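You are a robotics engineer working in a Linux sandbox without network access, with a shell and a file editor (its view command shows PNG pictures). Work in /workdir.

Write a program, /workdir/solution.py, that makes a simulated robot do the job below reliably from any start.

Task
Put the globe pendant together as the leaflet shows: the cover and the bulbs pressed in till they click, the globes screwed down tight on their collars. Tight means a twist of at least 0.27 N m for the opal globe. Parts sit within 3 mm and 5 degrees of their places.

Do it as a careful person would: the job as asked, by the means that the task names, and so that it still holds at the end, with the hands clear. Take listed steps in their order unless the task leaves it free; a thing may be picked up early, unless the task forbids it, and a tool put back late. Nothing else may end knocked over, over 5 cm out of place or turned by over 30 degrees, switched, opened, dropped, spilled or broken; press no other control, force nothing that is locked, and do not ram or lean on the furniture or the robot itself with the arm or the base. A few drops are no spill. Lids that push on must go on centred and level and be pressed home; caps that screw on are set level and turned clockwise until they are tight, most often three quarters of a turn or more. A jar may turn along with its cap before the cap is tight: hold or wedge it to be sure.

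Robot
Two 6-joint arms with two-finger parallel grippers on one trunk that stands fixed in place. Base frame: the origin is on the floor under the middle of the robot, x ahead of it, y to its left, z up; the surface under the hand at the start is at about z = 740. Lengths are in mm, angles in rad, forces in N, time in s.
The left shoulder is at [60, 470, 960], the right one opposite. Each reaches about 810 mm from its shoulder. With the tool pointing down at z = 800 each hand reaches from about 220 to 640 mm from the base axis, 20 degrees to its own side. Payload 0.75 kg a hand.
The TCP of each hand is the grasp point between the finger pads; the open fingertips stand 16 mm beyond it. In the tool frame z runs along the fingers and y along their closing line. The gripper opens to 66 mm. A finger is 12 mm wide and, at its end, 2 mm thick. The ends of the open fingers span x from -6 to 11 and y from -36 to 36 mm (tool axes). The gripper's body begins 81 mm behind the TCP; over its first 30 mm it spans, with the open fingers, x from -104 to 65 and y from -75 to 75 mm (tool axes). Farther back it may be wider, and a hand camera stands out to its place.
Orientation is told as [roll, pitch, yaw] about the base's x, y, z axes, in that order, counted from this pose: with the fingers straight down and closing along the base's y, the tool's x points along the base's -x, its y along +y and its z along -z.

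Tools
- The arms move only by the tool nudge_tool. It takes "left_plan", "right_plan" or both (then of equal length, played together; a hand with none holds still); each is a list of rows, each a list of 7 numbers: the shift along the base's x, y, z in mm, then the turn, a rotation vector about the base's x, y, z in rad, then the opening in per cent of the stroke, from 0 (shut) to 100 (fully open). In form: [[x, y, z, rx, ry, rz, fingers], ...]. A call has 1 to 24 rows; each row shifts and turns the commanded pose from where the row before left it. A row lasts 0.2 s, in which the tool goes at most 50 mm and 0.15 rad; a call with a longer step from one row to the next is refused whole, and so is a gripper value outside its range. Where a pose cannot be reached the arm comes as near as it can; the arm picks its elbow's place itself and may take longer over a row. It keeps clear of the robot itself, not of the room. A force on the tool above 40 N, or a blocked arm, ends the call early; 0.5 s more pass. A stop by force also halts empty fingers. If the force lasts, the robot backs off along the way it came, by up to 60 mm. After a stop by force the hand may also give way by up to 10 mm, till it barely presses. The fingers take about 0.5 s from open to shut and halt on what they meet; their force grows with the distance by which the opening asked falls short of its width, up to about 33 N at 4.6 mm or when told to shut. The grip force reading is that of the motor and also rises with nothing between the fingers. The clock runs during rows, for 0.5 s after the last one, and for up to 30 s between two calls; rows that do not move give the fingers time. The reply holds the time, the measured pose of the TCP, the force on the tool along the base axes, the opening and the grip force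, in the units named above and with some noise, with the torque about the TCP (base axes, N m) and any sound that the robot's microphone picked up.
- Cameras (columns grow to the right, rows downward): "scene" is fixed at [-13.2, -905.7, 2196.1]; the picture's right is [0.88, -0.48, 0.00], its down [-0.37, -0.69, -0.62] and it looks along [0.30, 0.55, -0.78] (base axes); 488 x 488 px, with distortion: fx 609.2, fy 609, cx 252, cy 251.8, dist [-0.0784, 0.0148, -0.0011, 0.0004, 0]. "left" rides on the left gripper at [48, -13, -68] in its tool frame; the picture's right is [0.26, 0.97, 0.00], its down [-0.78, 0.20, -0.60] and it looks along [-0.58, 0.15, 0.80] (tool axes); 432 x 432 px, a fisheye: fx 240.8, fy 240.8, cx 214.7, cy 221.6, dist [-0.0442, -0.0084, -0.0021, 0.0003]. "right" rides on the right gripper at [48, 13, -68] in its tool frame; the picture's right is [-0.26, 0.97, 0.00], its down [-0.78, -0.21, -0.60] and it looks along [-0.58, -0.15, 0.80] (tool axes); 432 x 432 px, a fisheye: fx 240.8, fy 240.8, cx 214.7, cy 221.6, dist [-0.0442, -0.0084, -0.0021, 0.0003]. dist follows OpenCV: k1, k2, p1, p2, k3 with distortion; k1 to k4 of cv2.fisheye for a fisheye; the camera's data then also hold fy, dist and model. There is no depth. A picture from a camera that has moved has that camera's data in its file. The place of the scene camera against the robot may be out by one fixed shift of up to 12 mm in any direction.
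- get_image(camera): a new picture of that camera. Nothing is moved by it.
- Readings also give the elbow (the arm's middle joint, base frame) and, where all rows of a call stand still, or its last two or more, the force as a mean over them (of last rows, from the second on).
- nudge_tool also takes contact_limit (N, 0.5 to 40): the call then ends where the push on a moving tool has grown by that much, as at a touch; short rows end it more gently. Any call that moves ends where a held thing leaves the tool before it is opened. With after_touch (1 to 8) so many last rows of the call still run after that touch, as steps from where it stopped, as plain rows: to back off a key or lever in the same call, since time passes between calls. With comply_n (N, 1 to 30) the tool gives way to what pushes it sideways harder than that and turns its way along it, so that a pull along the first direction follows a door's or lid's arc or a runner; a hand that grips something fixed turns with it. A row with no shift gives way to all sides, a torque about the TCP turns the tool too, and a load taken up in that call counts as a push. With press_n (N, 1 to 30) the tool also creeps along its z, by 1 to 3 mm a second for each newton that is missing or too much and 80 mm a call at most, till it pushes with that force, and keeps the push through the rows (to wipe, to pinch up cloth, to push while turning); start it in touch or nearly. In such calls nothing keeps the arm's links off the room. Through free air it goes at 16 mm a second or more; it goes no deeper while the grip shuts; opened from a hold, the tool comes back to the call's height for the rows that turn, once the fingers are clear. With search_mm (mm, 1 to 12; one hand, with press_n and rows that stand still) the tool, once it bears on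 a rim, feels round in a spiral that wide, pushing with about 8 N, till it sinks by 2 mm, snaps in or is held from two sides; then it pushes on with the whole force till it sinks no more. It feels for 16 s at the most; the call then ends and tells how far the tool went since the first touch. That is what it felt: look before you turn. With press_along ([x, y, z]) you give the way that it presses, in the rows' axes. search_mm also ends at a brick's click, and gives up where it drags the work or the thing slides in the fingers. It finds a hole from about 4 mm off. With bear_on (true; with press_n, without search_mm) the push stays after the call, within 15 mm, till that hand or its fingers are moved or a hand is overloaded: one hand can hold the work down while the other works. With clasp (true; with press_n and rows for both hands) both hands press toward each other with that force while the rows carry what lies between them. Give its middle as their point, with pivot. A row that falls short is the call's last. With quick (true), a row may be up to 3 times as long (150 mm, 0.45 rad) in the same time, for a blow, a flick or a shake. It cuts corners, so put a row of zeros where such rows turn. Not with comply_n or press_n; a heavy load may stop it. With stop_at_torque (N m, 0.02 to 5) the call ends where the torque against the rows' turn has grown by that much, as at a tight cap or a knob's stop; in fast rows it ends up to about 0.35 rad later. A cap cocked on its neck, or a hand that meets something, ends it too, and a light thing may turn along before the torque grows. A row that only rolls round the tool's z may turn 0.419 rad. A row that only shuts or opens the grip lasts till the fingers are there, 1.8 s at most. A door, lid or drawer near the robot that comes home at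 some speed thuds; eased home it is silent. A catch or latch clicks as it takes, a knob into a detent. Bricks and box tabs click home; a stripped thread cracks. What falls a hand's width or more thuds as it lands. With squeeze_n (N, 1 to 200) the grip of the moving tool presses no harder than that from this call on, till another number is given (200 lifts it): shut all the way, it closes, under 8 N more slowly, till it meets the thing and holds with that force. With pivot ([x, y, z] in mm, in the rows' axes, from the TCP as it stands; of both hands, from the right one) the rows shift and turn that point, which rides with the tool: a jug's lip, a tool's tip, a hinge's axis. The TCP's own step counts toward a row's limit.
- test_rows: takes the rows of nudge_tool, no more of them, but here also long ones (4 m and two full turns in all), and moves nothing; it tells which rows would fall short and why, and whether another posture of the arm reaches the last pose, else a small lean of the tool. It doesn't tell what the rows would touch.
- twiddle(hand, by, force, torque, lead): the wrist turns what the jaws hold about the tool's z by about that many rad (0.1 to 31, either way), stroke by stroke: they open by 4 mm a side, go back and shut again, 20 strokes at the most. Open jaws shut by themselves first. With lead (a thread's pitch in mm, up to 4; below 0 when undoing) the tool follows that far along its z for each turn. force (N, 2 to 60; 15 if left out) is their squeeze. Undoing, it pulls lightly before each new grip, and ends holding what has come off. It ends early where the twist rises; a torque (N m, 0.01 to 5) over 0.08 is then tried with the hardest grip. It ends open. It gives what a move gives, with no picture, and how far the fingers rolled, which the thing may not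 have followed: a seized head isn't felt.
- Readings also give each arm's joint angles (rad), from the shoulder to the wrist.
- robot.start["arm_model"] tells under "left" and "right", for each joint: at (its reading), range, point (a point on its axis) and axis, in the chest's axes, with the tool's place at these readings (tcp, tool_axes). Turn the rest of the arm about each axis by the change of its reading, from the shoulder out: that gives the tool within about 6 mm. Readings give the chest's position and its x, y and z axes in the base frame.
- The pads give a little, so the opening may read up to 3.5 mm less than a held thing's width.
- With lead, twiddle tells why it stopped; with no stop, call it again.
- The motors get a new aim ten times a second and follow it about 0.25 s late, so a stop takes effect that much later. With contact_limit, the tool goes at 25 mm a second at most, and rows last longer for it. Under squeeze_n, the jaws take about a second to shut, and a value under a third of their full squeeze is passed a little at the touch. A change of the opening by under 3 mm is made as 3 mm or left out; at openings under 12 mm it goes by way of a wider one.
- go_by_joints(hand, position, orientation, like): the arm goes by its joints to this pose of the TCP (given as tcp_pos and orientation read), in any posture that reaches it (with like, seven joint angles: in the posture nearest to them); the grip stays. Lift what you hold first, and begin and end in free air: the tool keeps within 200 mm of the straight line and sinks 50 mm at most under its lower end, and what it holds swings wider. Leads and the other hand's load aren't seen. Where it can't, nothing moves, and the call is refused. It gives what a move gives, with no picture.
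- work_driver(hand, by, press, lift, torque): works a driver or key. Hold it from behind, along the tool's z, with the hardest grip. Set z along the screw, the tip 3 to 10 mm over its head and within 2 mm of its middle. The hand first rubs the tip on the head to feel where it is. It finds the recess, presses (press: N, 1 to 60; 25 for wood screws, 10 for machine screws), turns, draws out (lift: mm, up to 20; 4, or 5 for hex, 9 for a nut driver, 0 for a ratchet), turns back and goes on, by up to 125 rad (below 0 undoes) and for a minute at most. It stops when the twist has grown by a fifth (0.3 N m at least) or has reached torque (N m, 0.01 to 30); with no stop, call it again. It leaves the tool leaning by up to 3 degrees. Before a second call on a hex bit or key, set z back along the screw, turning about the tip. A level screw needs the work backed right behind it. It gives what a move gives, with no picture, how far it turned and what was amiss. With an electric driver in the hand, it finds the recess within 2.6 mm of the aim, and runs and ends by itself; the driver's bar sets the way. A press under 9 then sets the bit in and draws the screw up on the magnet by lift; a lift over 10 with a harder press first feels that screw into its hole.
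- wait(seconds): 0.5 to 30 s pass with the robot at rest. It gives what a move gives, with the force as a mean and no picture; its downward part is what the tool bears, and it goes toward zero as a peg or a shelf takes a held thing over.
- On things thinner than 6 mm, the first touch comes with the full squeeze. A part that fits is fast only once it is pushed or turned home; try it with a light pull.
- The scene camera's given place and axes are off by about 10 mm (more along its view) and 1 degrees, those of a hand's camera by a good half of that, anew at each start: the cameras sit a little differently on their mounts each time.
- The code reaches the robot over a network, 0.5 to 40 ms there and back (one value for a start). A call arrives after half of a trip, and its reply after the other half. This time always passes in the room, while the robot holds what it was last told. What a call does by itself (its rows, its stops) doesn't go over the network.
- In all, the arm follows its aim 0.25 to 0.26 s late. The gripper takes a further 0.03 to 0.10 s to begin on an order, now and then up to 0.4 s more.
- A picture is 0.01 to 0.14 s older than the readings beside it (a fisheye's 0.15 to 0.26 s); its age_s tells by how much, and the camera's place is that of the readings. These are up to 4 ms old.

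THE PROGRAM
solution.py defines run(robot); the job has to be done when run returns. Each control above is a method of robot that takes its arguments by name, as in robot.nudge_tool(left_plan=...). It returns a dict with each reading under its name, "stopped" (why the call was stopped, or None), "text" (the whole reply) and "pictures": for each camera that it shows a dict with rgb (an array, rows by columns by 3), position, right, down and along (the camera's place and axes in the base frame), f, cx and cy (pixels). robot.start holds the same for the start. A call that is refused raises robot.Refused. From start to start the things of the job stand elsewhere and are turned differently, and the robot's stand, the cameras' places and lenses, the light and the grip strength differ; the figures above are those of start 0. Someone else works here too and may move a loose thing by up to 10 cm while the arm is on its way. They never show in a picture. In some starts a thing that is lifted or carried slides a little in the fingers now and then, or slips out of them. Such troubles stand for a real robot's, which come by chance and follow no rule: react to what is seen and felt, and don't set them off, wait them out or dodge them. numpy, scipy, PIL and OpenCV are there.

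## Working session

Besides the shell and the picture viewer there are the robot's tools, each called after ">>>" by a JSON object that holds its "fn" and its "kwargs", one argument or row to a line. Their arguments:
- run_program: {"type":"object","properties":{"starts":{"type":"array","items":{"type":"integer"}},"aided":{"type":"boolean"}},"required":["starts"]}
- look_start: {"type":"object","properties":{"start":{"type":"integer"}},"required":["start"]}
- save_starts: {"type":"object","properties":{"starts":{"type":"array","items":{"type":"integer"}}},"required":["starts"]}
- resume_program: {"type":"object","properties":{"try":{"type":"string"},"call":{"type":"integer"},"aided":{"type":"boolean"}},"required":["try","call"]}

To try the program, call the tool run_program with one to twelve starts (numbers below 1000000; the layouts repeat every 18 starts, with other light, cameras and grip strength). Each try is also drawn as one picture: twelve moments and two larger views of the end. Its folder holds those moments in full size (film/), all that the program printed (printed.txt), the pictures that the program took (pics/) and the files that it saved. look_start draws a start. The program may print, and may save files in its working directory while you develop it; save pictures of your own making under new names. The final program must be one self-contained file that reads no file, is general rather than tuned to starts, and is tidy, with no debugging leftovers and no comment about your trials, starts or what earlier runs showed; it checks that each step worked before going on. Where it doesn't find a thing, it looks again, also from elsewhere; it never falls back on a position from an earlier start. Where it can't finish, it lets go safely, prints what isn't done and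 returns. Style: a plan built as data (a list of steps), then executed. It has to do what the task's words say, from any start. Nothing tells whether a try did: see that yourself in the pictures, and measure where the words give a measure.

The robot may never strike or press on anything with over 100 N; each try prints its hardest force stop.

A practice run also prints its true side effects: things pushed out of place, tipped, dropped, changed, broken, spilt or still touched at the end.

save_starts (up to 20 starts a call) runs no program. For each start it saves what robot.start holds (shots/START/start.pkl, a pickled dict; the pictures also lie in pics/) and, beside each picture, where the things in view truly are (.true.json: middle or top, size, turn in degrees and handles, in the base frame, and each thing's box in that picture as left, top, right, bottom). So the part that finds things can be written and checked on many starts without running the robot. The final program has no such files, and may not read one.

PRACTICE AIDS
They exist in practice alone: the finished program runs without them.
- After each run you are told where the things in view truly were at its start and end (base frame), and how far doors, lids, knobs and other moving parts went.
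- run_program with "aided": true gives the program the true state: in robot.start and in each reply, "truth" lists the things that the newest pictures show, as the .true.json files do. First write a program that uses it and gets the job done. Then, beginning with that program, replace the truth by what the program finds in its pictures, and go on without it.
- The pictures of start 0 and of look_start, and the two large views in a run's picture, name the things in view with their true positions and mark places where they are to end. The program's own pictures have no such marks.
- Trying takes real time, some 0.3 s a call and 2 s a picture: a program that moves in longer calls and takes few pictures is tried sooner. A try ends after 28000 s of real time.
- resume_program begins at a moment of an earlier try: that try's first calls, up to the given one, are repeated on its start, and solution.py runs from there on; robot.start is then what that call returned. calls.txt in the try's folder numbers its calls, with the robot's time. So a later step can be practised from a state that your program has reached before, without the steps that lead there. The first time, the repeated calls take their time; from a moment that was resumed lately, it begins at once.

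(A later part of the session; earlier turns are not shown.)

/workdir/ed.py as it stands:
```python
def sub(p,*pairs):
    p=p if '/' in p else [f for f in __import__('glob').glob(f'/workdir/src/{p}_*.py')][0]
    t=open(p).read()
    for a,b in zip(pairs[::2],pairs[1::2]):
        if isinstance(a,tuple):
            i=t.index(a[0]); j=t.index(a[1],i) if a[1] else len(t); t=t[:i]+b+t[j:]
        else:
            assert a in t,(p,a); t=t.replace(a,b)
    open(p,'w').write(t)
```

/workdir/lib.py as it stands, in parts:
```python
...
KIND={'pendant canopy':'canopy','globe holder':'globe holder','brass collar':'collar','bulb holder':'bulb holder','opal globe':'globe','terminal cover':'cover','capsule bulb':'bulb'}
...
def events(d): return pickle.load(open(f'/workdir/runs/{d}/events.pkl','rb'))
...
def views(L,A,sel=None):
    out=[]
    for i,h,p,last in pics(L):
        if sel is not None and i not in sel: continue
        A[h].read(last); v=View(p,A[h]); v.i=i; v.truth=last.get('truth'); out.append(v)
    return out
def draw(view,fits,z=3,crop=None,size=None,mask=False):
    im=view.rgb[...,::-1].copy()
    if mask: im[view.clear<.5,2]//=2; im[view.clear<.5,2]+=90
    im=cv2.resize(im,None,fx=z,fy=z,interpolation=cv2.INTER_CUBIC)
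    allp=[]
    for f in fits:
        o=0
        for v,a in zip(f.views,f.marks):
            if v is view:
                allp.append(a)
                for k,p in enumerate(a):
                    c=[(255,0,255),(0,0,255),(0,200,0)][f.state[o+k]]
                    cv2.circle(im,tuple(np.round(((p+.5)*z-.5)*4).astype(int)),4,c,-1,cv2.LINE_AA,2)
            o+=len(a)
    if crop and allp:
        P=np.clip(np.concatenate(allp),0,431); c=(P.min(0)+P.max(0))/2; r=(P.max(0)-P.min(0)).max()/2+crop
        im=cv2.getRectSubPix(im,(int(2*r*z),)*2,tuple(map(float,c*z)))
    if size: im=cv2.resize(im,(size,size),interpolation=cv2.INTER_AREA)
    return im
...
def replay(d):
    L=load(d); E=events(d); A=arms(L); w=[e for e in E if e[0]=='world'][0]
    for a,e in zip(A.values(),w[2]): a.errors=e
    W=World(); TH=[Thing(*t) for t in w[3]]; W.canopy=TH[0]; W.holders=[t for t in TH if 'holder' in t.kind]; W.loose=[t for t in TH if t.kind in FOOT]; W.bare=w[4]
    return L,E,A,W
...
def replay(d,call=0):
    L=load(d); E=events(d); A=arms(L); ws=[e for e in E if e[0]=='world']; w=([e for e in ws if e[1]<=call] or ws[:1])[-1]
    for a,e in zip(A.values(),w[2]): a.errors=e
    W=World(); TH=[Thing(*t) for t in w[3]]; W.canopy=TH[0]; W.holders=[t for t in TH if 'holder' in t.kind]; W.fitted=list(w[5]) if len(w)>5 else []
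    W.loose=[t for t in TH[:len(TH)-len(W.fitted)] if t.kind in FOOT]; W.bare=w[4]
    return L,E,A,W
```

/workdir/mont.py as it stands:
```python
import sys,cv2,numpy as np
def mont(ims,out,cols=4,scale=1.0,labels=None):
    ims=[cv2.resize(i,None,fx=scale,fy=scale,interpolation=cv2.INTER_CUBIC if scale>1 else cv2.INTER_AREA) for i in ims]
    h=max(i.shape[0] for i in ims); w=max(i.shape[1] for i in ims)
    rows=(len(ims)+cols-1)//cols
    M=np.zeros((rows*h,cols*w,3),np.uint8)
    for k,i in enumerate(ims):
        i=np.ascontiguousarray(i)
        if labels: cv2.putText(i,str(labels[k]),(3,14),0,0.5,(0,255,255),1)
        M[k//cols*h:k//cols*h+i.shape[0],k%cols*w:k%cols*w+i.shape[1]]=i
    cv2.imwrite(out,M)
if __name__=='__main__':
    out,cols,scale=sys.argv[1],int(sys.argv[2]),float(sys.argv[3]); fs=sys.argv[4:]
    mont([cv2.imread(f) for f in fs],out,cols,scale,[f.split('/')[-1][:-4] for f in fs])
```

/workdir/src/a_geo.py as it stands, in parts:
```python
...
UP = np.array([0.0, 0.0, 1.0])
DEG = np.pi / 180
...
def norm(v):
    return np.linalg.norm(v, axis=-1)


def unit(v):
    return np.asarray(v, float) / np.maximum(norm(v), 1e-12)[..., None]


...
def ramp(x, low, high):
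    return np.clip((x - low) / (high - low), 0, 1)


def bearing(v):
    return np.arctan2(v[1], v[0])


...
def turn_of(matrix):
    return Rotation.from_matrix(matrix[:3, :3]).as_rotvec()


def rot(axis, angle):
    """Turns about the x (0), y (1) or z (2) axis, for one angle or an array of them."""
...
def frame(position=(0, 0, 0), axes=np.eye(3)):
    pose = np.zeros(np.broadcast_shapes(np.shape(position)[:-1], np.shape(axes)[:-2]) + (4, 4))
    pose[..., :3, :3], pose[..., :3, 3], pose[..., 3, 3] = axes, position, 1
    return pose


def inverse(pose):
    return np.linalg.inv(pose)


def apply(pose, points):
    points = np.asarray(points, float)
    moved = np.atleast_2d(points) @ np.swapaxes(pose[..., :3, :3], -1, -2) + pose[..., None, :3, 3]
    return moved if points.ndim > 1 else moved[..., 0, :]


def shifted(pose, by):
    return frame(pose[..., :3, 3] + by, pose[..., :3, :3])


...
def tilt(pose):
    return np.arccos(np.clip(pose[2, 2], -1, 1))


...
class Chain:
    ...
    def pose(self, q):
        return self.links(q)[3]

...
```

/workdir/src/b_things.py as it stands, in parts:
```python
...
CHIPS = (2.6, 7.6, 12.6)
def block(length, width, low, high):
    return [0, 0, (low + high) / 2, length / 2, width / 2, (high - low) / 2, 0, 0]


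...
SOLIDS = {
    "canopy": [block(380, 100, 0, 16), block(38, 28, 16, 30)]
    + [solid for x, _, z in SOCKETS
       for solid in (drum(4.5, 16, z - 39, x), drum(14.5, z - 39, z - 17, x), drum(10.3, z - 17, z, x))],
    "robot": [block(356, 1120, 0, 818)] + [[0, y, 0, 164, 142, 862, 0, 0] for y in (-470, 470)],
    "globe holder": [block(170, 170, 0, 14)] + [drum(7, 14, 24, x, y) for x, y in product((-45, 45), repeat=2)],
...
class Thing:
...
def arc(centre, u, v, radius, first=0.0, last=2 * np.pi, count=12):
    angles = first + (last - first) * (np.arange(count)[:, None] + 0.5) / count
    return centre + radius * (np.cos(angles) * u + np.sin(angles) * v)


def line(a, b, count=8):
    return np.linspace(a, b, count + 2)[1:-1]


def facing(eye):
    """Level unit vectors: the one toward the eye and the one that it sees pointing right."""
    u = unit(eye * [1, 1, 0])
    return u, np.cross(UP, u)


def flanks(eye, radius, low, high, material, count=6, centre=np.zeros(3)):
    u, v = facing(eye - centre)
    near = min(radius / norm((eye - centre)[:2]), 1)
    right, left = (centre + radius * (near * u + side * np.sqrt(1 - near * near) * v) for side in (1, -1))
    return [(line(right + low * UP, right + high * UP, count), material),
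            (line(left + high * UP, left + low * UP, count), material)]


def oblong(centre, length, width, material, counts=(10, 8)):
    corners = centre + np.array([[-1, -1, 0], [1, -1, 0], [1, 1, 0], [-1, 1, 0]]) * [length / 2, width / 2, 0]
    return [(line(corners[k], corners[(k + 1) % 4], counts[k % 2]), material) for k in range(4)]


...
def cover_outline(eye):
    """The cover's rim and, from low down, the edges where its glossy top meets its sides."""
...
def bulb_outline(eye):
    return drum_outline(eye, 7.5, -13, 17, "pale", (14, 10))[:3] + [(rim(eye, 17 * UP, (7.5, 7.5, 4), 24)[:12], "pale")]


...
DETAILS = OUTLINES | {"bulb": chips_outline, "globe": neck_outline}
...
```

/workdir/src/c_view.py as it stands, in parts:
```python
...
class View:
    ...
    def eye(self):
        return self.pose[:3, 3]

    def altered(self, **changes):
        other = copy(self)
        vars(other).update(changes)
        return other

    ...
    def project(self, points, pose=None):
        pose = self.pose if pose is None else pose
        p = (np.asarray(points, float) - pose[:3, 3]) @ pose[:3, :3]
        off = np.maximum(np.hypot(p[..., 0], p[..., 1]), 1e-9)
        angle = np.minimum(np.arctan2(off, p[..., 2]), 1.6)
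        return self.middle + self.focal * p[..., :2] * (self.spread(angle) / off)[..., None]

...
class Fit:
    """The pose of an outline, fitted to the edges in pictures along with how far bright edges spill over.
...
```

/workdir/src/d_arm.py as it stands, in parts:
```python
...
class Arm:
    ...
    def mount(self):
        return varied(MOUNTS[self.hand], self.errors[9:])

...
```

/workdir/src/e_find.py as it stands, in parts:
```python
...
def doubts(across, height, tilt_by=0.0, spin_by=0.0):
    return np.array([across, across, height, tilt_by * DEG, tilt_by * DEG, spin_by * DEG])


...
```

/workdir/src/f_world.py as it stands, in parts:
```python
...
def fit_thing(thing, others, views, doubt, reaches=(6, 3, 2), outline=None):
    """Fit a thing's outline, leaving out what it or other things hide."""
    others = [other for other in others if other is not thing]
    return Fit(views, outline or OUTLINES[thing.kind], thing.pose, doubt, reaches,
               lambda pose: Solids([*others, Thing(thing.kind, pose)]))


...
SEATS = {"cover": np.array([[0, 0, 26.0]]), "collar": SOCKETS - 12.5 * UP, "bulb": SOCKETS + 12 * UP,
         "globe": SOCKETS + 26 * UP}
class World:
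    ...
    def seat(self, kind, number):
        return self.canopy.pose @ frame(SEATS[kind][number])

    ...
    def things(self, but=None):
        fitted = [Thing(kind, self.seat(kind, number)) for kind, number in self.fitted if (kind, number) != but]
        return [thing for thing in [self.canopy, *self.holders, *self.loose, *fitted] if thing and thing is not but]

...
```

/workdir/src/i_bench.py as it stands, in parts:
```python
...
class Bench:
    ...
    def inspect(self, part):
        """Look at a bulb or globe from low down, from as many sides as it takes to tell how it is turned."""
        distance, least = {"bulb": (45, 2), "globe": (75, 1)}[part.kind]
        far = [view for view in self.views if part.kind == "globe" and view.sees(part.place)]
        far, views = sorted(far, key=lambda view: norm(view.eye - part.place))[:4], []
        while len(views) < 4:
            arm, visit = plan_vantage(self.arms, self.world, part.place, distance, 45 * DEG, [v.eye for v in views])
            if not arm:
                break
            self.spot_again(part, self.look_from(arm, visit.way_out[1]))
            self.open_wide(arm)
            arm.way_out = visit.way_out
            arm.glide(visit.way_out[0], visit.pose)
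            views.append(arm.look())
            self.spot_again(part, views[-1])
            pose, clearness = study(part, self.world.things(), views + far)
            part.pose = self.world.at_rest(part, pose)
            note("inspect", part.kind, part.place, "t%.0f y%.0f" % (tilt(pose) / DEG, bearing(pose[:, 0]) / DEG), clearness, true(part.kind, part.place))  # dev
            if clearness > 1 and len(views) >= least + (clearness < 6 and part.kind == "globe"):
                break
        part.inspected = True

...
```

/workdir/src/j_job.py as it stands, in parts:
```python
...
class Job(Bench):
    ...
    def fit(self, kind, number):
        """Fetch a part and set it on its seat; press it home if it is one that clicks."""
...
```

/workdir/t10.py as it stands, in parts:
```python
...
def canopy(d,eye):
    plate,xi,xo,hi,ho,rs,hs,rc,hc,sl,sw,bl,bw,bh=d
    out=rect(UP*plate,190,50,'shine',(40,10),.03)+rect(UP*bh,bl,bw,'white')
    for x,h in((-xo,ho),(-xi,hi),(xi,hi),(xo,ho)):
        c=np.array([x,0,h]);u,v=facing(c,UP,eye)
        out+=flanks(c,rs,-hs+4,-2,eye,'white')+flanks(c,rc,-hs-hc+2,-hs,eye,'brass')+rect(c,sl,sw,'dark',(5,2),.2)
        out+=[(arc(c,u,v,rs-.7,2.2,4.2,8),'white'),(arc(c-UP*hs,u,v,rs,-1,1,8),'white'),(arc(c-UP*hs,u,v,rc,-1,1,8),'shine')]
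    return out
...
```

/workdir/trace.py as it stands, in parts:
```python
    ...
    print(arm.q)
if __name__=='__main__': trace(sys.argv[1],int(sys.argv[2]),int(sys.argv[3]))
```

```bash
cd /workdir; cat > t.py <<'E'
from lib import *
E=events('015_start3')+events('015_start2')
for k in dict.fromkeys(e[0] for e in E):
    S=[e for e in E if e[0]==k]
    print(k,[e[2] for e in S]); print('  before',np.array([norm(e[3][:2]) for e in S])); print('  after ',np.array([norm(e[4][:2]) for e in S]));print('  dz    ',np.array([e[4][2]-e[3][2] for e in S])); print('  deg   ',np.array([norm(e[4][3:])/DEG for e in S]))
E
python3 t.py
```

```text
settle [7, 1, 3, 7, 1, 7, 1, 1, 1, 7, 1, 4, 1, 6, 3, 7, 2, 7, 1, 7, 1, 3, 1, 6, 3, 7, 1, 2, 1, 4, 1, 4, 1, 7, 4, 7, 1, 1, 1, 7]
  before [1.  0.5 0.6 1.  0.3 0.2 0.2 0.4 0.7 0.6 0.5 0.3 0.6 0.1 0.6 0.4 0.7 0.9 0.9 0.3 0.4 0.5 0.7 0.3 0.3 1.5 0.6 0.4 0.2 0.3 0.3 0.2 0.8 0.9 1.  0.8 1.  0.4 0.4 0.3]
  after  [1.4 0.6 1.4 0.6 1.4 0.6 1.4 0.6 1.4 0.6 1.4 0.6 1.4 0.6 1.4 0.6 1.4 0.6 1.4 0.6 1.4 0.6 1.4 0.6 1.4 0.6 1.4 0.6 1.4 0.6 1.4 0.6 1.4 0.6 1.4 0.6 1.4 0.6 1.4 0.6]
  dz     [-0.2  2.7  3.7  2.6  0.9  0.1  2.3  1.8  2.5 -0.7  2.3  1.6  1.6  0.7  0.8  1.6  0.   2.2  0.3  2.4  2.5  0.1  1.7  1.9  3.5  2.4  1.6  2.3  0.9  0.5  0.7  2.   2.   1.3  2.3
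  0.6  1.6  1.7  1.5  0.6]
  deg    [1.2 1.2 1.2 1.2 1.2 1.2 1.2 1.2 1.2 1.2 1.2 1.2 1.2 1.2 1.2 1.2 1.2 1.2 1.2 1.2 1.2 1.2 1.2 1.2 1.2 1.2 1.2 1.2 1.2 1.2 1.2 1.2 1.2 1.2 1.2 1.2 1.2 1.2 1.2 1.2]
s0 [10, 12, 10, 3, 10, 6, 8, 11, 11, 10, 5, 8, 12, 4, 6, 6, 10, 13, 3, 10]
  before [0.5 1.  0.2 0.4 0.6 0.3 0.1 0.4 0.9 0.3 0.5 0.3 1.5 0.4 0.3 0.2 0.9 0.8 0.4 0.3]
  after  [0.9 3.  0.7 1.1 0.3 1.4 1.7 1.1 2.6 0.6 1.3 1.4 1.4 1.7 1.2 1.8 0.8 2.1 0.6 1. ]
  dz     [ 4.3 -1.2  3.3  6.2  2.3  0.6  0.7 -1.4  0.3  0.9  2.3  1.2 -1.5  2.5  1.1 -1.9  2.3  3.7  5.3  1.8]
  deg    [0.3 1.2 0.6 0.2 0.7 0.4 0.2 0.7 1.5 0.3 0.4 0.9 0.8 0.6 0.7 1.2 0.9 0.5 0.2 0.6]
s1 [8, 12, 8, 3, 8, 6, 6, 14, 4, 13, 9, 9, 10, 6, 14, 7, 6, 14, 4, 5]
  before [0.4 0.2 0.4 0.4 0.3 0.3 0.4 1.9 0.1 0.3 0.2 0.5 0.3 0.3 2.  0.3 0.4 1.2 0.4 0.5]
  after  [0.6 0.8 1.  0.3 1.1 0.2 0.5 2.5 0.4 0.9 0.8 1.  0.8 1.8 1.4 0.3 0.8 2.  0.5 0.7]
  dz     [ 3.2  2.3  0.9  4.7  1.1  4.   5.3  1.6  4.5  2.6  0.8  3.7  4.7  4.9  1.5  5.7  5.9 -1.3  4.6  4.6]
  deg    [0.7 0.3 0.4 0.5 0.3 0.2 0.6 1.6 0.3 0.7 0.4 0.1 0.3 0.3 0.7 0.7 0.6 0.9 0.3 0.7]
s2 [6, 7, 9, 4, 9, 7, 5, 11, 9, 13, 10, 9, 3, 13, 7, 11, 11, 4, 4, 14]
  before [0.3 0.5 0.5 0.4 0.3 0.5 0.2 0.5 0.5 0.4 0.5 0.5 0.5 0.5 0.4 0.2 0.4 0.2 0.3 0.5]
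  after  [0.9 2.3 0.5 0.3 1.3 0.5 0.4 0.7 1.8 1.  0.5 0.6 1.3 1.8 1.1 1.1 1.5 1.  0.6 1.2]
  dz     [ 4.5  2.6  6.1  4.7  2.3  3.1  4.3 -0.4  1.5  2.8  2.1  2.7  4.6  2.6  6.   1.2  1.2  8.1  5.5 -0.6]
  deg    [0.3 0.3 0.6 0.5 0.5 0.3 0.5 1.1 0.4 0.4 0.6 0.7 0.6 0.9 0.9 0.5 0.1 0.8 0.5 0.7]
s3 [6, 5, 7, 4, 5, 5, 8, 7, 5, 7, 8, 7, 14, 8, 14, 7, 5, 6, 7, 9]
  before [0.4 0.3 0.1 0.4 0.2 0.3 0.1 0.4 0.1 0.4 0.5 0.3 0.4 0.4 1.  0.5 0.4 0.3 0.2 0.2]
  after  [0.4 0.8 0.3 1.  0.1 0.5 0.3 0.1 0.  0.9 1.2 0.5 1.3 0.5 1.7 0.7 0.4 0.7 0.2 0.6]
  dz     [ 4.9  4.2  2.7  5.3  1.9  4.2  3.3  4.7  5.1  3.3  3.8  2.9 -1.   4.4 -0.4  4.9  4.8  2.   3.1  2.1]
  deg    [1.  0.3 0.5 0.1 0.6 0.1 0.3 0.6 0.5 0.6 0.5 0.7 1.1 0.3 0.7 0.7 0.5 1.  0.3 0.5]
```

```bash
cd /workdir; cat >> lib.py <<'E'
def at(run,c):
    L,E,A,W=replay(run,c); v=views(L,A,[c-1])[0]
    cs=[e for e in E if e[0]=='canopy' and e[1]<=c-1]
    if cs:
        e=cs[-1]; v.things=[Thing(*t) for t in e[4]]; v.canopy=e[3]
    hs=[e for e in E if e[0]=='held' and e[1]==c-1]
    if hs: v.held=Thing(hs[0][2],hs[0][3]); v.newheld=hs[0][4]
    return v,W
def grid(ims,n):
    ims=ims+[ims[0]*0]*(-len(ims)%n); cv2.imwrite('v/a.png',np.vstack([np.hstack(ims[i:i+n]) for i in range(0,len(ims),n)]))
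E
cat > t.py <<'E'
from lib import *
ims=[]
for s,c,kind,n in ((2,208,'collar',0),(14,178,'collar',0),(17,318,'collar',1),(3,210,'collar',1),(3,379,'bulb',0),(3,116,'cover',0)):
    v,W=at(f'012_start{s}',c); seat=v.canopy@frame(SEATS[kind][n]); oth=[Thing('canopy',v.canopy)]
    f=max((fit_thing(Thing(kind, shifted(seat, rise * UP)), oth, [v], doubts(1, 4, 2, 2), (8, 4, 2)) for rise in (0, 4, 9)), key=lambda fit: fit.sure)
    print(f.support,f.place-seat[:3,3]); ims.append(draw(v,[f],4,25,400))
grid(ims,3)
E
python3 t.py
```

```text
0.4473684210526316 [-1.6 -0.1  5.6]
0.5373134328358209 [ 0.2 -0.2  1. ]
0.6 [-0.4  1.2  2.7]
0.6865671641791045 [0.2 0.3 1.9]
0.25806451612903225 [ 1.4 -2.2 -7.6]
0.9142857142857143 [ 0.9  0.1 -0.7]
```

View /workdir/v/a.png

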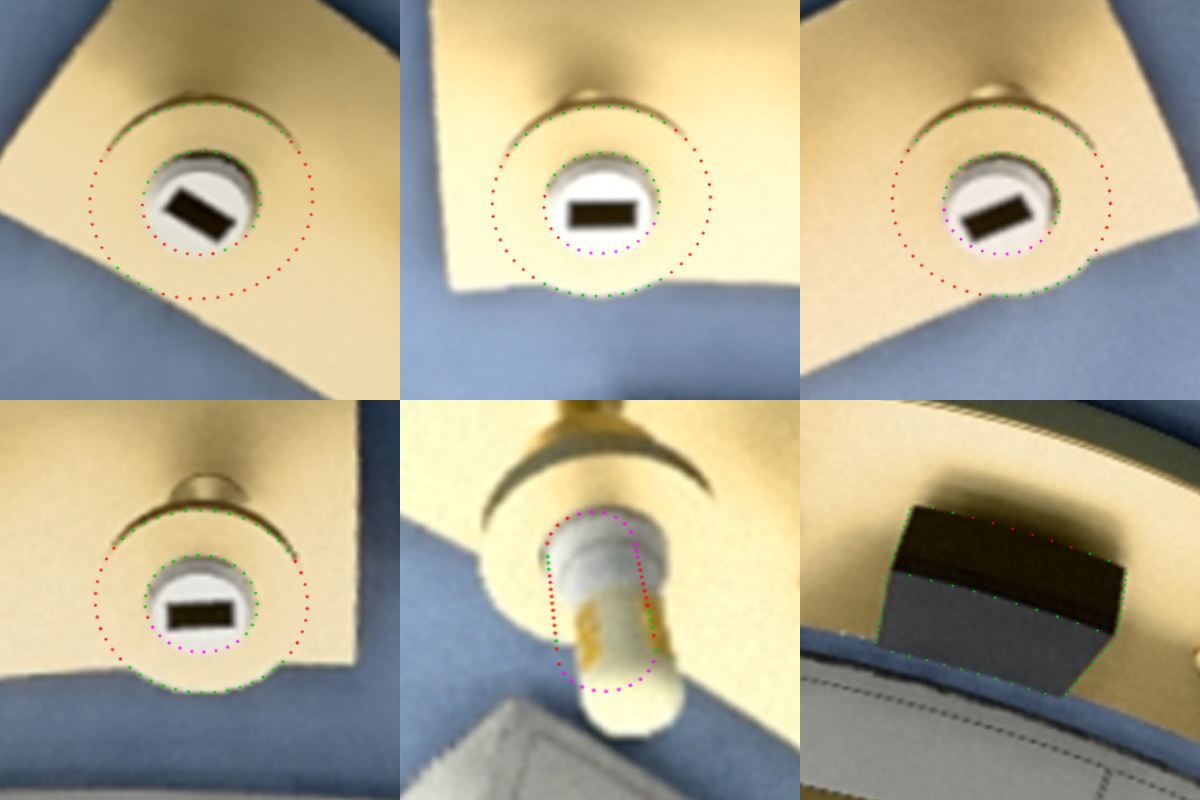

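```bash
cd /workdir; cat > ta.py <<'E'
from lib import *
ims=[]
for a in sys.argv[1:]:
    run,c=a.split(':'); c=int(c); run=run.replace('_','_start')
    v,W=at(run,c); e=[e for e in events(run) if e[0]=='aim' and e[1]==c-1][0]; kind,n=e[2:4]
    can=Thing('canopy',v.canopy); f=fit_thing(can,v.things[1:],[v],doubts(3,2,.7,1.5),(3,2))
    w=v.altered(pose=v.arm.mount()); g=Fit([w],DETAILS[kind],v.newheld,doubts(1,1,1,1),(3,2)); g.views=[v]
    im=draw(v,[f,g],4); p=(v.project(apply(v.canopy,SEATS[kind][n]))+v.project((v.arm.pose@v.newheld)[:3,3]))/2
    r={'cover':130,'bulb':70,'collar':100,'globe':130}[kind]
    ims.append(cv2.resize(cv2.getRectSubPix(im,(8*r,8*r),tuple(map(float,p*4))),(500,500),interpolation=cv2.INTER_AREA)); print(a,f.sure,g.support,g.hits)
grid(ims,3)
E
python3 ta.py 012_3:92 012_3:146 012_3:233 012_3:353 012_3:357 012_3:298
```

```text
012_3:92 0.5797101449275363 0.9615384615384616 25
012_3:146 0.5702479338842975 0.9333333333333333 56
012_3:233 0.6137931034482759 1.0 60
012_3:353 0.7107843137254902 0.627906976744186 27
012_3:357 0.6595744680851063 0.6666666666666666 28
012_3:298 0.6272189349112426 1.0 60
```

View /workdir/v/a.png

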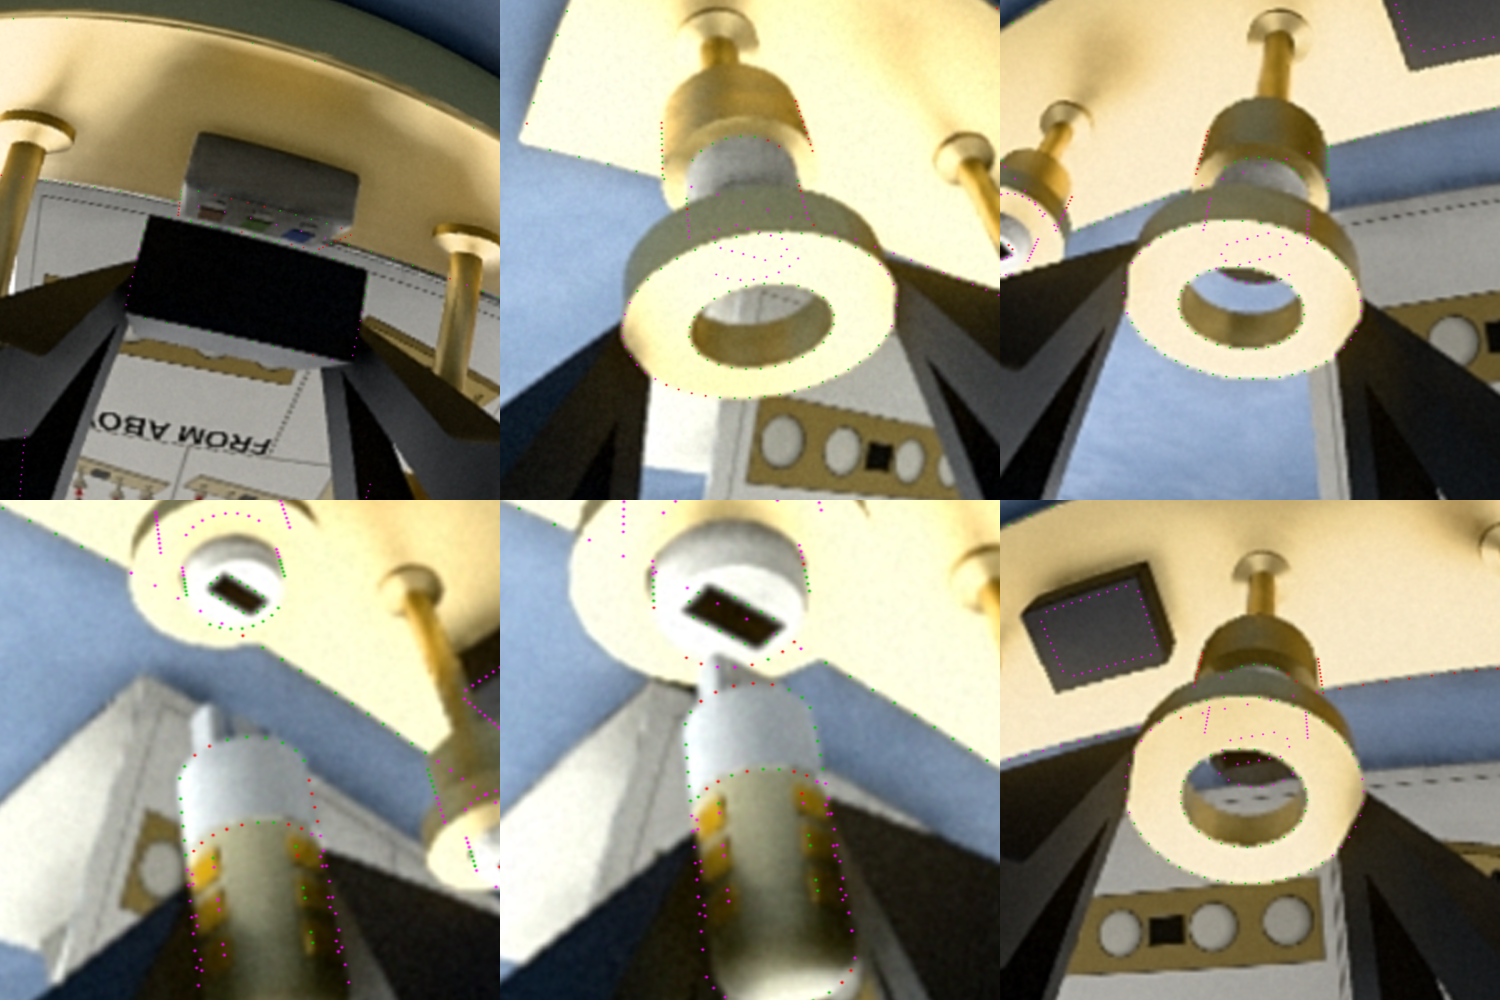

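```bash
cd /workdir; cat > th.py <<'E'
from lib import *
def tr(L,c,kind,p):
    for e in L[:c+1][::-1][:4]:
        ts=[t for t in e[2].get('truth') or [] if KIND.get(t['name'])==kind and norm(np.array(t['centre'])-p)<25]
        if ts: return min(ts,key=lambda t:norm(np.array(t['centre'])-p))
if __name__=='__main__':
  for run in sys.argv[2:]:
    L,E,A,W=replay(run)
    for e in E:
        if e[0]=='held' and e[2]==sys.argv[1]:
            v=views(L,A,[e[1]])[0]; a,b=v.arm.pose@e[3],v.arm.pose@e[4]; t=tr(L,e[1],e[2],b[:3,3])
            if t: print(run,e[1]+1,'prior',t['centre']-a[:3,3],'t%.0f'%(tilt(a)/DEG),'fit',t['centre']-b[:3,3],'t%.0f y%.0f'%(tilt(b)/DEG,bearing(b[:,0])/DEG),'true t',t['tilt'],t['yaw'])
E
python3 th.py cover 012_start2 012_start3 012_start14 012_start17; python3 th.py bulb 012_start3; for s in 2 14 17; do grep -v "^    " runs/012_start$s/notes.txt | grep -m1 -B12 "CHECK cover" | cut -c1-150; done
```

```text
012_start2 82 prior [-0.1  2.1  2.5] t0 fit [-1.   1.5  2.7] t0 y40 true t 0 40.0
012_start2 85 prior [-0.5  1.3  2. ] t0 fit [-0.5  1.3  1.9] t0 y80 true t 1 80.0
012_start2 116 prior [-0.9  2.5  2.8] t0 fit [-0.8  2.4  5.1] t1 y78 true t 1 78.0
012_start2 120 prior [-2.3  3.4  3.5] t0 fit [-2.6  3.1  2.1] t4 y-102 true t 1 -103.0
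012_start2 125 prior [-3.   3.4  1.3] t0 fit [-2.9  3.3  1.3] t1 y-103 true t 4 -103.0
012_start3 84 prior [-1.  -4.3  1.7] t2 fit [-2.9 -3.5  3.1] t8 y64 true t 1 64.0
012_start3 87 prior [-0.3 -6.4  2.3] t6 fit [-0.5 -6.5  2.4] t7 y89 true t 1 88.0
012_start3 92 prior [-1.6 -6.3  2.7] t1 fit [-1.4 -6.3  2.6] t0 y90 true t 8 89.0
012_start14 79 prior [-3.4 -0.3  0.6] t1 fit [-3.   0.1 -0.3] t1 y121 true t 1 -59.0
012_start14 82 prior [-3.6  1.2  0. ] t1 fit [-3.3  1.2  0.1] t1 y95 true t 1 -85.0
012_start14 88 prior [-3.5  1.4  0.4] t0 fit [-3.6  1.5  0.3] t0 y93 true t 0 -86.0
012_start17 80 prior [-2.3  0.3  1.5] t0 fit [-2.4  0.7  1.1] t0 y12 true t 0 12.0
012_start17 84 prior [-2.3  0.4 -0.1] t1 fit [-2.2  0.5  0.3] t1 y-89 true t 0 -90.0
012_start17 88 prior [-2.7  0.3  1.1] t0 fit [-2.8  0.3  1.2] t0 y-90 true t 1 -90.0
012_start17 100 prior [-2.9  0.4  0.8] t0 fit [-2.9  0.4  0.6] t0 y-91 true t 0 -91.0
012_start3 349 prior [-4.1 -6.4 -0.5] t0 fit [-3.8 -6.9 -0.2] t3 y88 true t 0 88.0
012_start3 353 prior [-0.1 -7.7  0.3] t2 fit [ 0.4 -7.4 -0.6] t1 y-88 true t 0 -88.0
012_start3 357 prior [-0.4 -7.8  0.4] t0 fit [ 0.3 -7.3 -0.4] t1 y-92 true t 2 -90.0
012_start3 486 prior [-3.7 -6.1 -0.4] t1 fit [-4.1 -6.2 -0.6] t1 y66 true t 1 -117.0
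012_start3 490 prior [ 1.2 -7.4 -0.8] t2 fit [ 1.5 -7.3 -1.1] t2 y-86 true t 1 90.0
012_start3 494 prior [-5.2 -9.2  3.7] t2 fit [ 3.2 -6.4 -6.7] t7 y-90 true t 46 94.0
012_start3 533 prior [ -1.9  -7.6 -15.9] t0 fit [  1.6  -6.5 -13.1] t5 y-100 true t 0 -94.0
112 gripped 44.80 [ 0.  -0.6  0.1] TRUE [-1.5  4.   2.2] y78 t0
116 held [ 1.7 -0.   1.5] [-0.3  0.2 -0.2] 0.32 0.51 0 21 w 44.80
120 held [-1.2  0.3 -0.8] [-0.   4.7 -0. ] 0.55 1.00 15 31 w 44.80
120 canopy [ 0.6  1.4 -0.6] [ 0.1 -0.1  0.5] 0.67 0.53
125 held [ 0.1  0.  -0.2] [-0.   0.4 -0. ] 0.56 1.00 31 32 w 44.80
125 canopy [ 1.8 -0.7 -0.8] [ 0.3 -0.3  0.4] 0.54 0.17
135    lower [  2.1  -0.3 -11.4] [-0.4  0.6  1.2]
136    lower [ 0.2  0.3 -7.4] [-7.   5.2  5.7]
137    lower [ 0.1  0.7 -3.9] [-8.3  6.8  6.6]
138    lower [-0.6  0.7 -0.7] [-12.7  10.7  10.9]
139    push 9 [-0.4 -0.4  1.3] [-12.7   9.8  19. ] snap TRUE [-3.6  3.6  0.8] y-104 t0
145 canopy [-0.8  0.  -0.1] [ 0.3  0.1 -0.4] 0.55 0.37
145 CHECK cover 0 [ 1.2 -0.3 -0.5] tilt 1.11 0.91 1.00 TRUE [-1.4  3.   0.1] y-103 t0
82 canopy [ 0.1 -0.6  0.4] [-0.2 -0.2 -0.3] 0.68 0.51
88 held [-0. -0.  0.] [-0.1  0.   0.1] 0.52 0.83 34 34 w 44.80
88 canopy [ 0.6  1.5 -0.3] [ 0.2 -0.2  1.1] 0.40 0.14
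98    lower [ -0.5   0.9 -15. ] [1.3 2.1 1.6]
99    lower [ -0.6   0.5 -12.1] [-6.4 -6.   2.7]
100    lower [-1.1  0.  -7.6] [-9.1 -7.6  5.4]
101    lower [ 0.2  0.9 -2.8] [2.  2.  1.7]
102    lower [-0.6  0.3 -1.5] [-5.3 -5.3  4.2]
103    lower [-1.2  0.3 -1.2] [0.8 0.7 4.7]
104    push 9 [ 0.2  0.  -1. ] [-8.1 -6.2 17.4]  TRUE [-4.7  1.5  1.3] y-85 t0
105    push 13 [ 0.4  0.4 -0. ] [-8.3 -9.  20.4] snap TRUE [-4.7  0.5  0.3] y-85 t0
111 canopy [-0.4 -1.6  0.2] [-0.1 -0.2 -1. ] 0.67 0.38
111 CHECK cover 0 [ 1.3  0.1 -0.3] tilt 1.18 0.94 1.00 TRUE [-3.1  1.7 -0.2] y-85 t0
88 canopy [ 3.2  0.1 -2. ] [-0.3 -0.3 -1.3] 0.50 0.24
93    lower [ -0.6   0.7 -15.7] [ 0.5 -0.8  7.1]
94    push 3.00 [ -0.4   0.8 -15.4] [5.  6.5 1.1]  TRUE [-2.3 -0.5 16. ] y-91 t1
95    push 6 [ -0.6   0.7 -15.2] [ 0.3  2.3 10.1]  TRUE [-2.3 -0.5 16. ] y-91 t1
100 held [-0.1  0.  -0.1] [ 0.3  0.2 -0.1] 0.46 0.84 23 26 w 44.60
100 canopy [-1.2 -1.  -1. ] [-0.2  0.2  0.6] 0.52 0.19
109    lower [  0.2  -1.9 -12.7] [1.  0.6 2.8]
110    lower [  0.4  -1.6 -12.3] [-8.2 -9.1  6.9]
111    push 3.00 [  1.7  -0.5 -10. ] [ 0.4 -0.1  1.2]  TRUE [-4.4  0.5 11. ] y-90 t0
112    push 6 [ 1.5 -0.4 -1.4] [-2.4 -3.3  4.4]  TRUE [-3.4  1.5  2. ] y-90 t0
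113    push 9 [-1.  -0.7 -0. ] [-7.8 -7.3 18.2] snap TRUE [-1.9  1.1  1. ] y-90 t0
119 canopy [-1.8  1.3 -0.9] [-0.   0.1  0.7] 0.52 0.36
119 CHECK cover 0 [ 1.4 -0.2 -0.1] tilt 1.59 0.91 1.00 TRUE [-1.5  0.3  0.9] y-90 t0
```

```bash
cd /workdir; cp -r src src_bak1; cat > t0.py <<'E'
from ed import sub
sub('b',("def cover_outline","def collar_outline"),'''def cover_outline(eye):
    return box_outline(eye, SOLIDS["cover"][0], "sooty", "dark", "shine")


''','def drum_outline','''def box_outline(eye, solid, top, side, ridge):
    """A box's rim and, from low down, the ridges where its top meets its sides; each has its own material."""
    centre, half, curves = np.array(solid[:3]), np.array(solid[3:6]), []
    faces = [(normal, normal @ unit(eye - centre - normal * half)) for normal in (*np.eye(3), *-np.eye(3))]
    for (front, front_shown), (back, back_shown) in product(faces, faces):
        middle, along = centre + (front + back) * half, np.cross(front, back) * half
        if front @ back == 0 and front_shown > 0 >= back_shown:
            curves.append((line(middle - along, middle + along, 10), top if middle[2] > centre[2] else side))
        elif front[2] > 0 == back[2] and front_shown > 0.04 and back_shown > 0.5:
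            curves.append((line(middle - along, middle + along, 10), ridge))
    return curves


def drum_outline''',
'''+ oblong(30 * UP, 38, 28, "white")
''','''+ box_outline(eye, SOLIDS["canopy"][1], "white", "sooty", "dark")
''','''        curves += oblong(top, 13, 5.8, "dark", (5, 2))
''','''        curves += oblong(top, 13, 5.8, "dark", (8, 3)) + flanks(eye, 4.5, 22 - top[2], 50 - top[2], "warm", 5, top)
''')
sub('c','''        slopes = np.column_stack([*np.sum((view.project(points + 1e-4 * motions) - pixels) * normals, 2) / 1e-4,
                                  np.where(np.isin(materials, ("dark", "sooty")), -1, 1)])
''','''        slopes = np.sum((view.project(points + 1e-4 * motions) - pixels) * normals, 2) / 1e-4
''','''ramp(inside[:, :-8] - inside[:, 8:], 0.0, 0.35) * clear[:, :-8] * clear[:, 8:]''','''np.maximum(ramp(inside[:, :-8] - inside[:, 8:], 0, 0.35), view.leniency) * clear[:, :-8] * clear[:, 8:]''',
'''        return -(offsets[k + 4] + fine * self.STEP), slopes, strength, shown''','''        spill = np.tanh(2 * np.log((colour[n, k].mean(1) + 0.01) / (colour[n, k + 8].mean(1) + 0.01)))
        return -(offsets[k + 4] + fine * self.STEP), np.column_stack([*slopes, spill]), strength, shown''',
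'''fits each material."""
''','''fits each material."""
    leniency = 0.0  # how much an edge counts whose two sides are not as expected
''')
E
python3 t0.py; cat > ta.py <<'E'
from lib import *
ims=[]
for a in sys.argv[1:]:
    run,c=a.split(':'); c=int(c); run=run.replace('_','_start')
    v,W=at(run,c); e=[e for e in events(run) if e[0]=='aim' and e[1]==c-1][0]; kind,n=e[2:4]
    can=Thing('canopy',v.canopy); f=fit_thing(can,v.things[1:],[v],doubts(3,2,.7,1.5),(8,4,2,2))
    w=v.altered(pose=v.arm.mount(),clear=v.lens,leniency=.4); g=Fit([w],DETAILS[kind],v.newheld,doubts(2,2,2,2),(10,5,3,2)); g.views=[v]
    im=draw(v,[f,g],4); p=(v.project(apply(v.canopy,SEATS[kind][n]))+v.project((v.arm.pose@v.newheld)[:3,3]))/2
    r={'cover':130,'bulb':70,'collar':100,'globe':130}[kind]
    ims.append(cv2.resize(cv2.getRectSubPix(im,(8*r,8*r),tuple(map(float,p*4))),(750,750),interpolation=cv2.INTER_AREA)); print(a,round(f.sure,2),f.place,turn_of(f.pose@inverse(W.canopy.pose))/DEG,round(g.support,2),g.hits,g.place,tilt(v.arm.pose@g.pose)//DEG)
grid(ims,2)
E
sed -i 's/astype(int)),4,c,-1/astype(int)),6,c,-1/' lib.py
python3 ta.py 012_3:92 012_2:125 012_14:88 012_17:88
```

```text
012_3:92 0.57 [549.9 121.  739.7] [-0.  -0.1  0.8] 0.85 51 [ 5.9  0.3 13. ] 0.0
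012_2:125 0.65 [565.1  56.2 739.3] [ 0.2 -0.1  0.8] 0.85 51 [ 5.2  0.3 11.6] 0.0
012_14:88 0.57 [ 614.9 -115.5  739.4] [-0.4  0.  -0.8] 0.77 54 [ 4.9 -0.2 10.5] 0.0
012_17:88 0.6 [517.3 -51.8 738.9] [-0.2  0.3 -0.8] 0.75 45 [ 4.4 -0.1 11.1] 0.0
```

View /workdir/v/a.png

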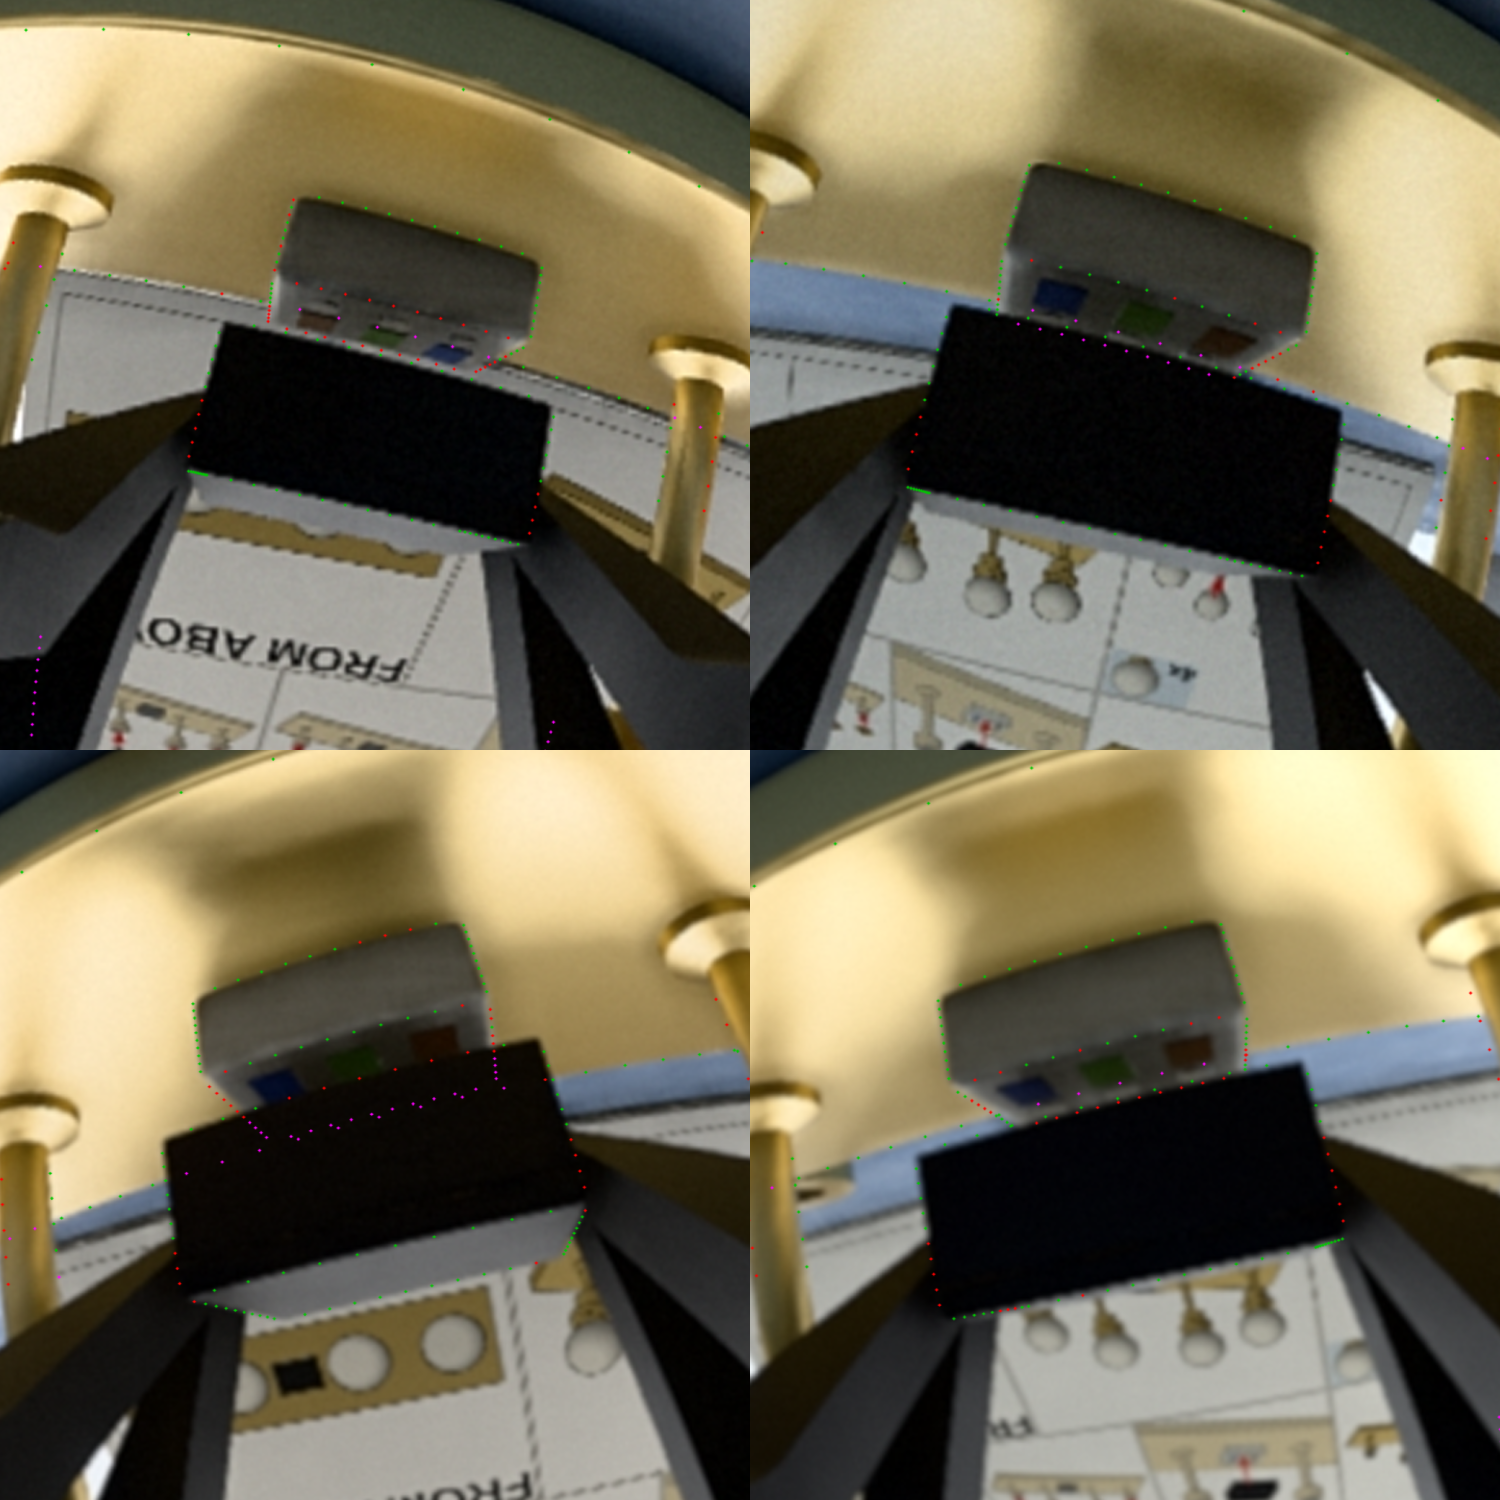

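```bash
cd /workdir; cat > t0.py <<'E'
from ed import sub
sub('b','SOLIDS["cover"][0], "sooty", "dark", "shine")','SOLIDS["cover"][0], "sooty" if unit(eye)[2] > 0.42 else "white", "dark", "shine")',
'box_outline(eye, SOLIDS["canopy"][1], "white", "sooty", "dark")','box_outline(eye, block(37.6, 27.6, 16, 29.8), "white", "sooty")',
'top, side, ridge):','top, side, ridge=None):','elif front[2] > 0 == back[2] and front_shown > 0.04 and back_shown > 0.5:','elif ridge and front[2] > 0 == back[2] and front_shown > 0 and back_shown > 0.5:',
'flanks(eye, 4.5, 22','flanks(eye, 4, 22',
("def chips_outline","def beside_globe"),'''def chips_outline(eye):
    """A bulb with the edge of its white band, those of its chips that face the eye, and what shows of its base."""
    curves = bulb_outline(eye) + [(arc(-1 * UP, *facing(eye), 7.5, -1.1, 1.1, 10), "warm")]
    for out, z in product(rot(2, np.arange(4) * np.pi / 2)[:, 0], CHIPS):
        if out @ unit(eye - 7.7 * out) > 0.35:
            chip = frame(7.7 * out + z * UP, np.column_stack([np.cross(UP, out), UP, out]))
            curves += [(apply(chip, curve), material) for curve, material in oblong(0, 3.5, 3.5, "warm", (2, 2))[1::2]]
    for curve, material in box_outline(eye, SOLIDS["bulb"][0], "plain", "plain", count=6):
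        rays = eye - curve
        shown = (norm((curve + rays * (-13 - curve[:, 2:]) / rays[:, 2:])[:, :2]) > 8.5) | (eye[2] < -13)
        if (shown := shown & (curve[:, 2] < -13.5)).sum() > 1:
            curves.append((curve[shown], material))
    return curves


''','ridge=None):','ridge=None, count=10):','middle + along, 10)','middle + along, count)')
sub('c','np.maximum(ramp(inside[:, :-8] - inside[:, 8:], 0, 0.35), view.leniency)','ramp(inside[:, :-8] - inside[:, 8:], -view.leniency, 0.35)',
'how much an edge counts whose two sides are not as expected','how much more like the material than the thing itself its background may look')
E
python3 t0.py; cat > t.py <<'E'
from lib import *
ims=[]
for run,c0,cs in (('012_start3',349,(349,353,357)),('012_start3',486,(486,490,494)),('012_start3',84,(84,87,92)),('012_start2',116,(116,120,125))):
  h=at(run,c0)[0].held
  for c in cs:
    v,W=at(run,c); w=v.altered(pose=v.arm.mount(),clear=v.lens,leniency=.4); g=Fit([w],DETAILS[h.kind],h.pose,doubts(1,1,2,2),(8,5,3,2))
    print(c,round(g.support,2),g.hits,g.place-h.place,turn_of(g.pose@inverse(h.pose))/DEG,round(g.bloom,2)); ims.append(draw(w,[g],5,12,400))
grid(ims,3)
E
python3 t.py
```

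```text
349 0.53 53 [ 0.2 -0.  -0.1] [0.1 1.1 0.4] -0.04
353 0.56 55 [ 0.3 -0.2 -0.7] [-1.5  1.1 -0.6] -0.05
357 0.61 60 [ 0.3 -0.2 -0.6] [-1.5 -0.2 -0.5] -0.03
486 0.69 58 [ 0.2  0.  -0.2] [ 0.4  0.6 -0.1] 0.06
490 0.56 47 [ 0.3  0.1 -0.5] [ 0.4  0.5 -0.3] 0.0
494 0.17 15 [-1.1 -1.3 -1.3] [ 5.2  1.2 -2. ] 0.09
84 0.84 59 [-1.6  0.2  0.3] [ 0.3 -0.6  0. ] -0.14
87 0.73 51 [-1.5 -0.1 -0.1] [ 1.3 -0.9  0.5] -0.1
92 0.77 54 [-1.5 -0.1 -0.2] [ 1.3 -0.9  0.5] -0.06
116 0.43 30 [-0.6  0.5 -0.2] [-0.1  1.1 -0.2] -0.11
120 0.81 57 [-0.3  0.3 -0.5] [-0.2  0.7 -0.1] -0.18
125 0.74 52 [-0.3  0.1 -0.8] [0.5 0.6 0.2] -0.13
```

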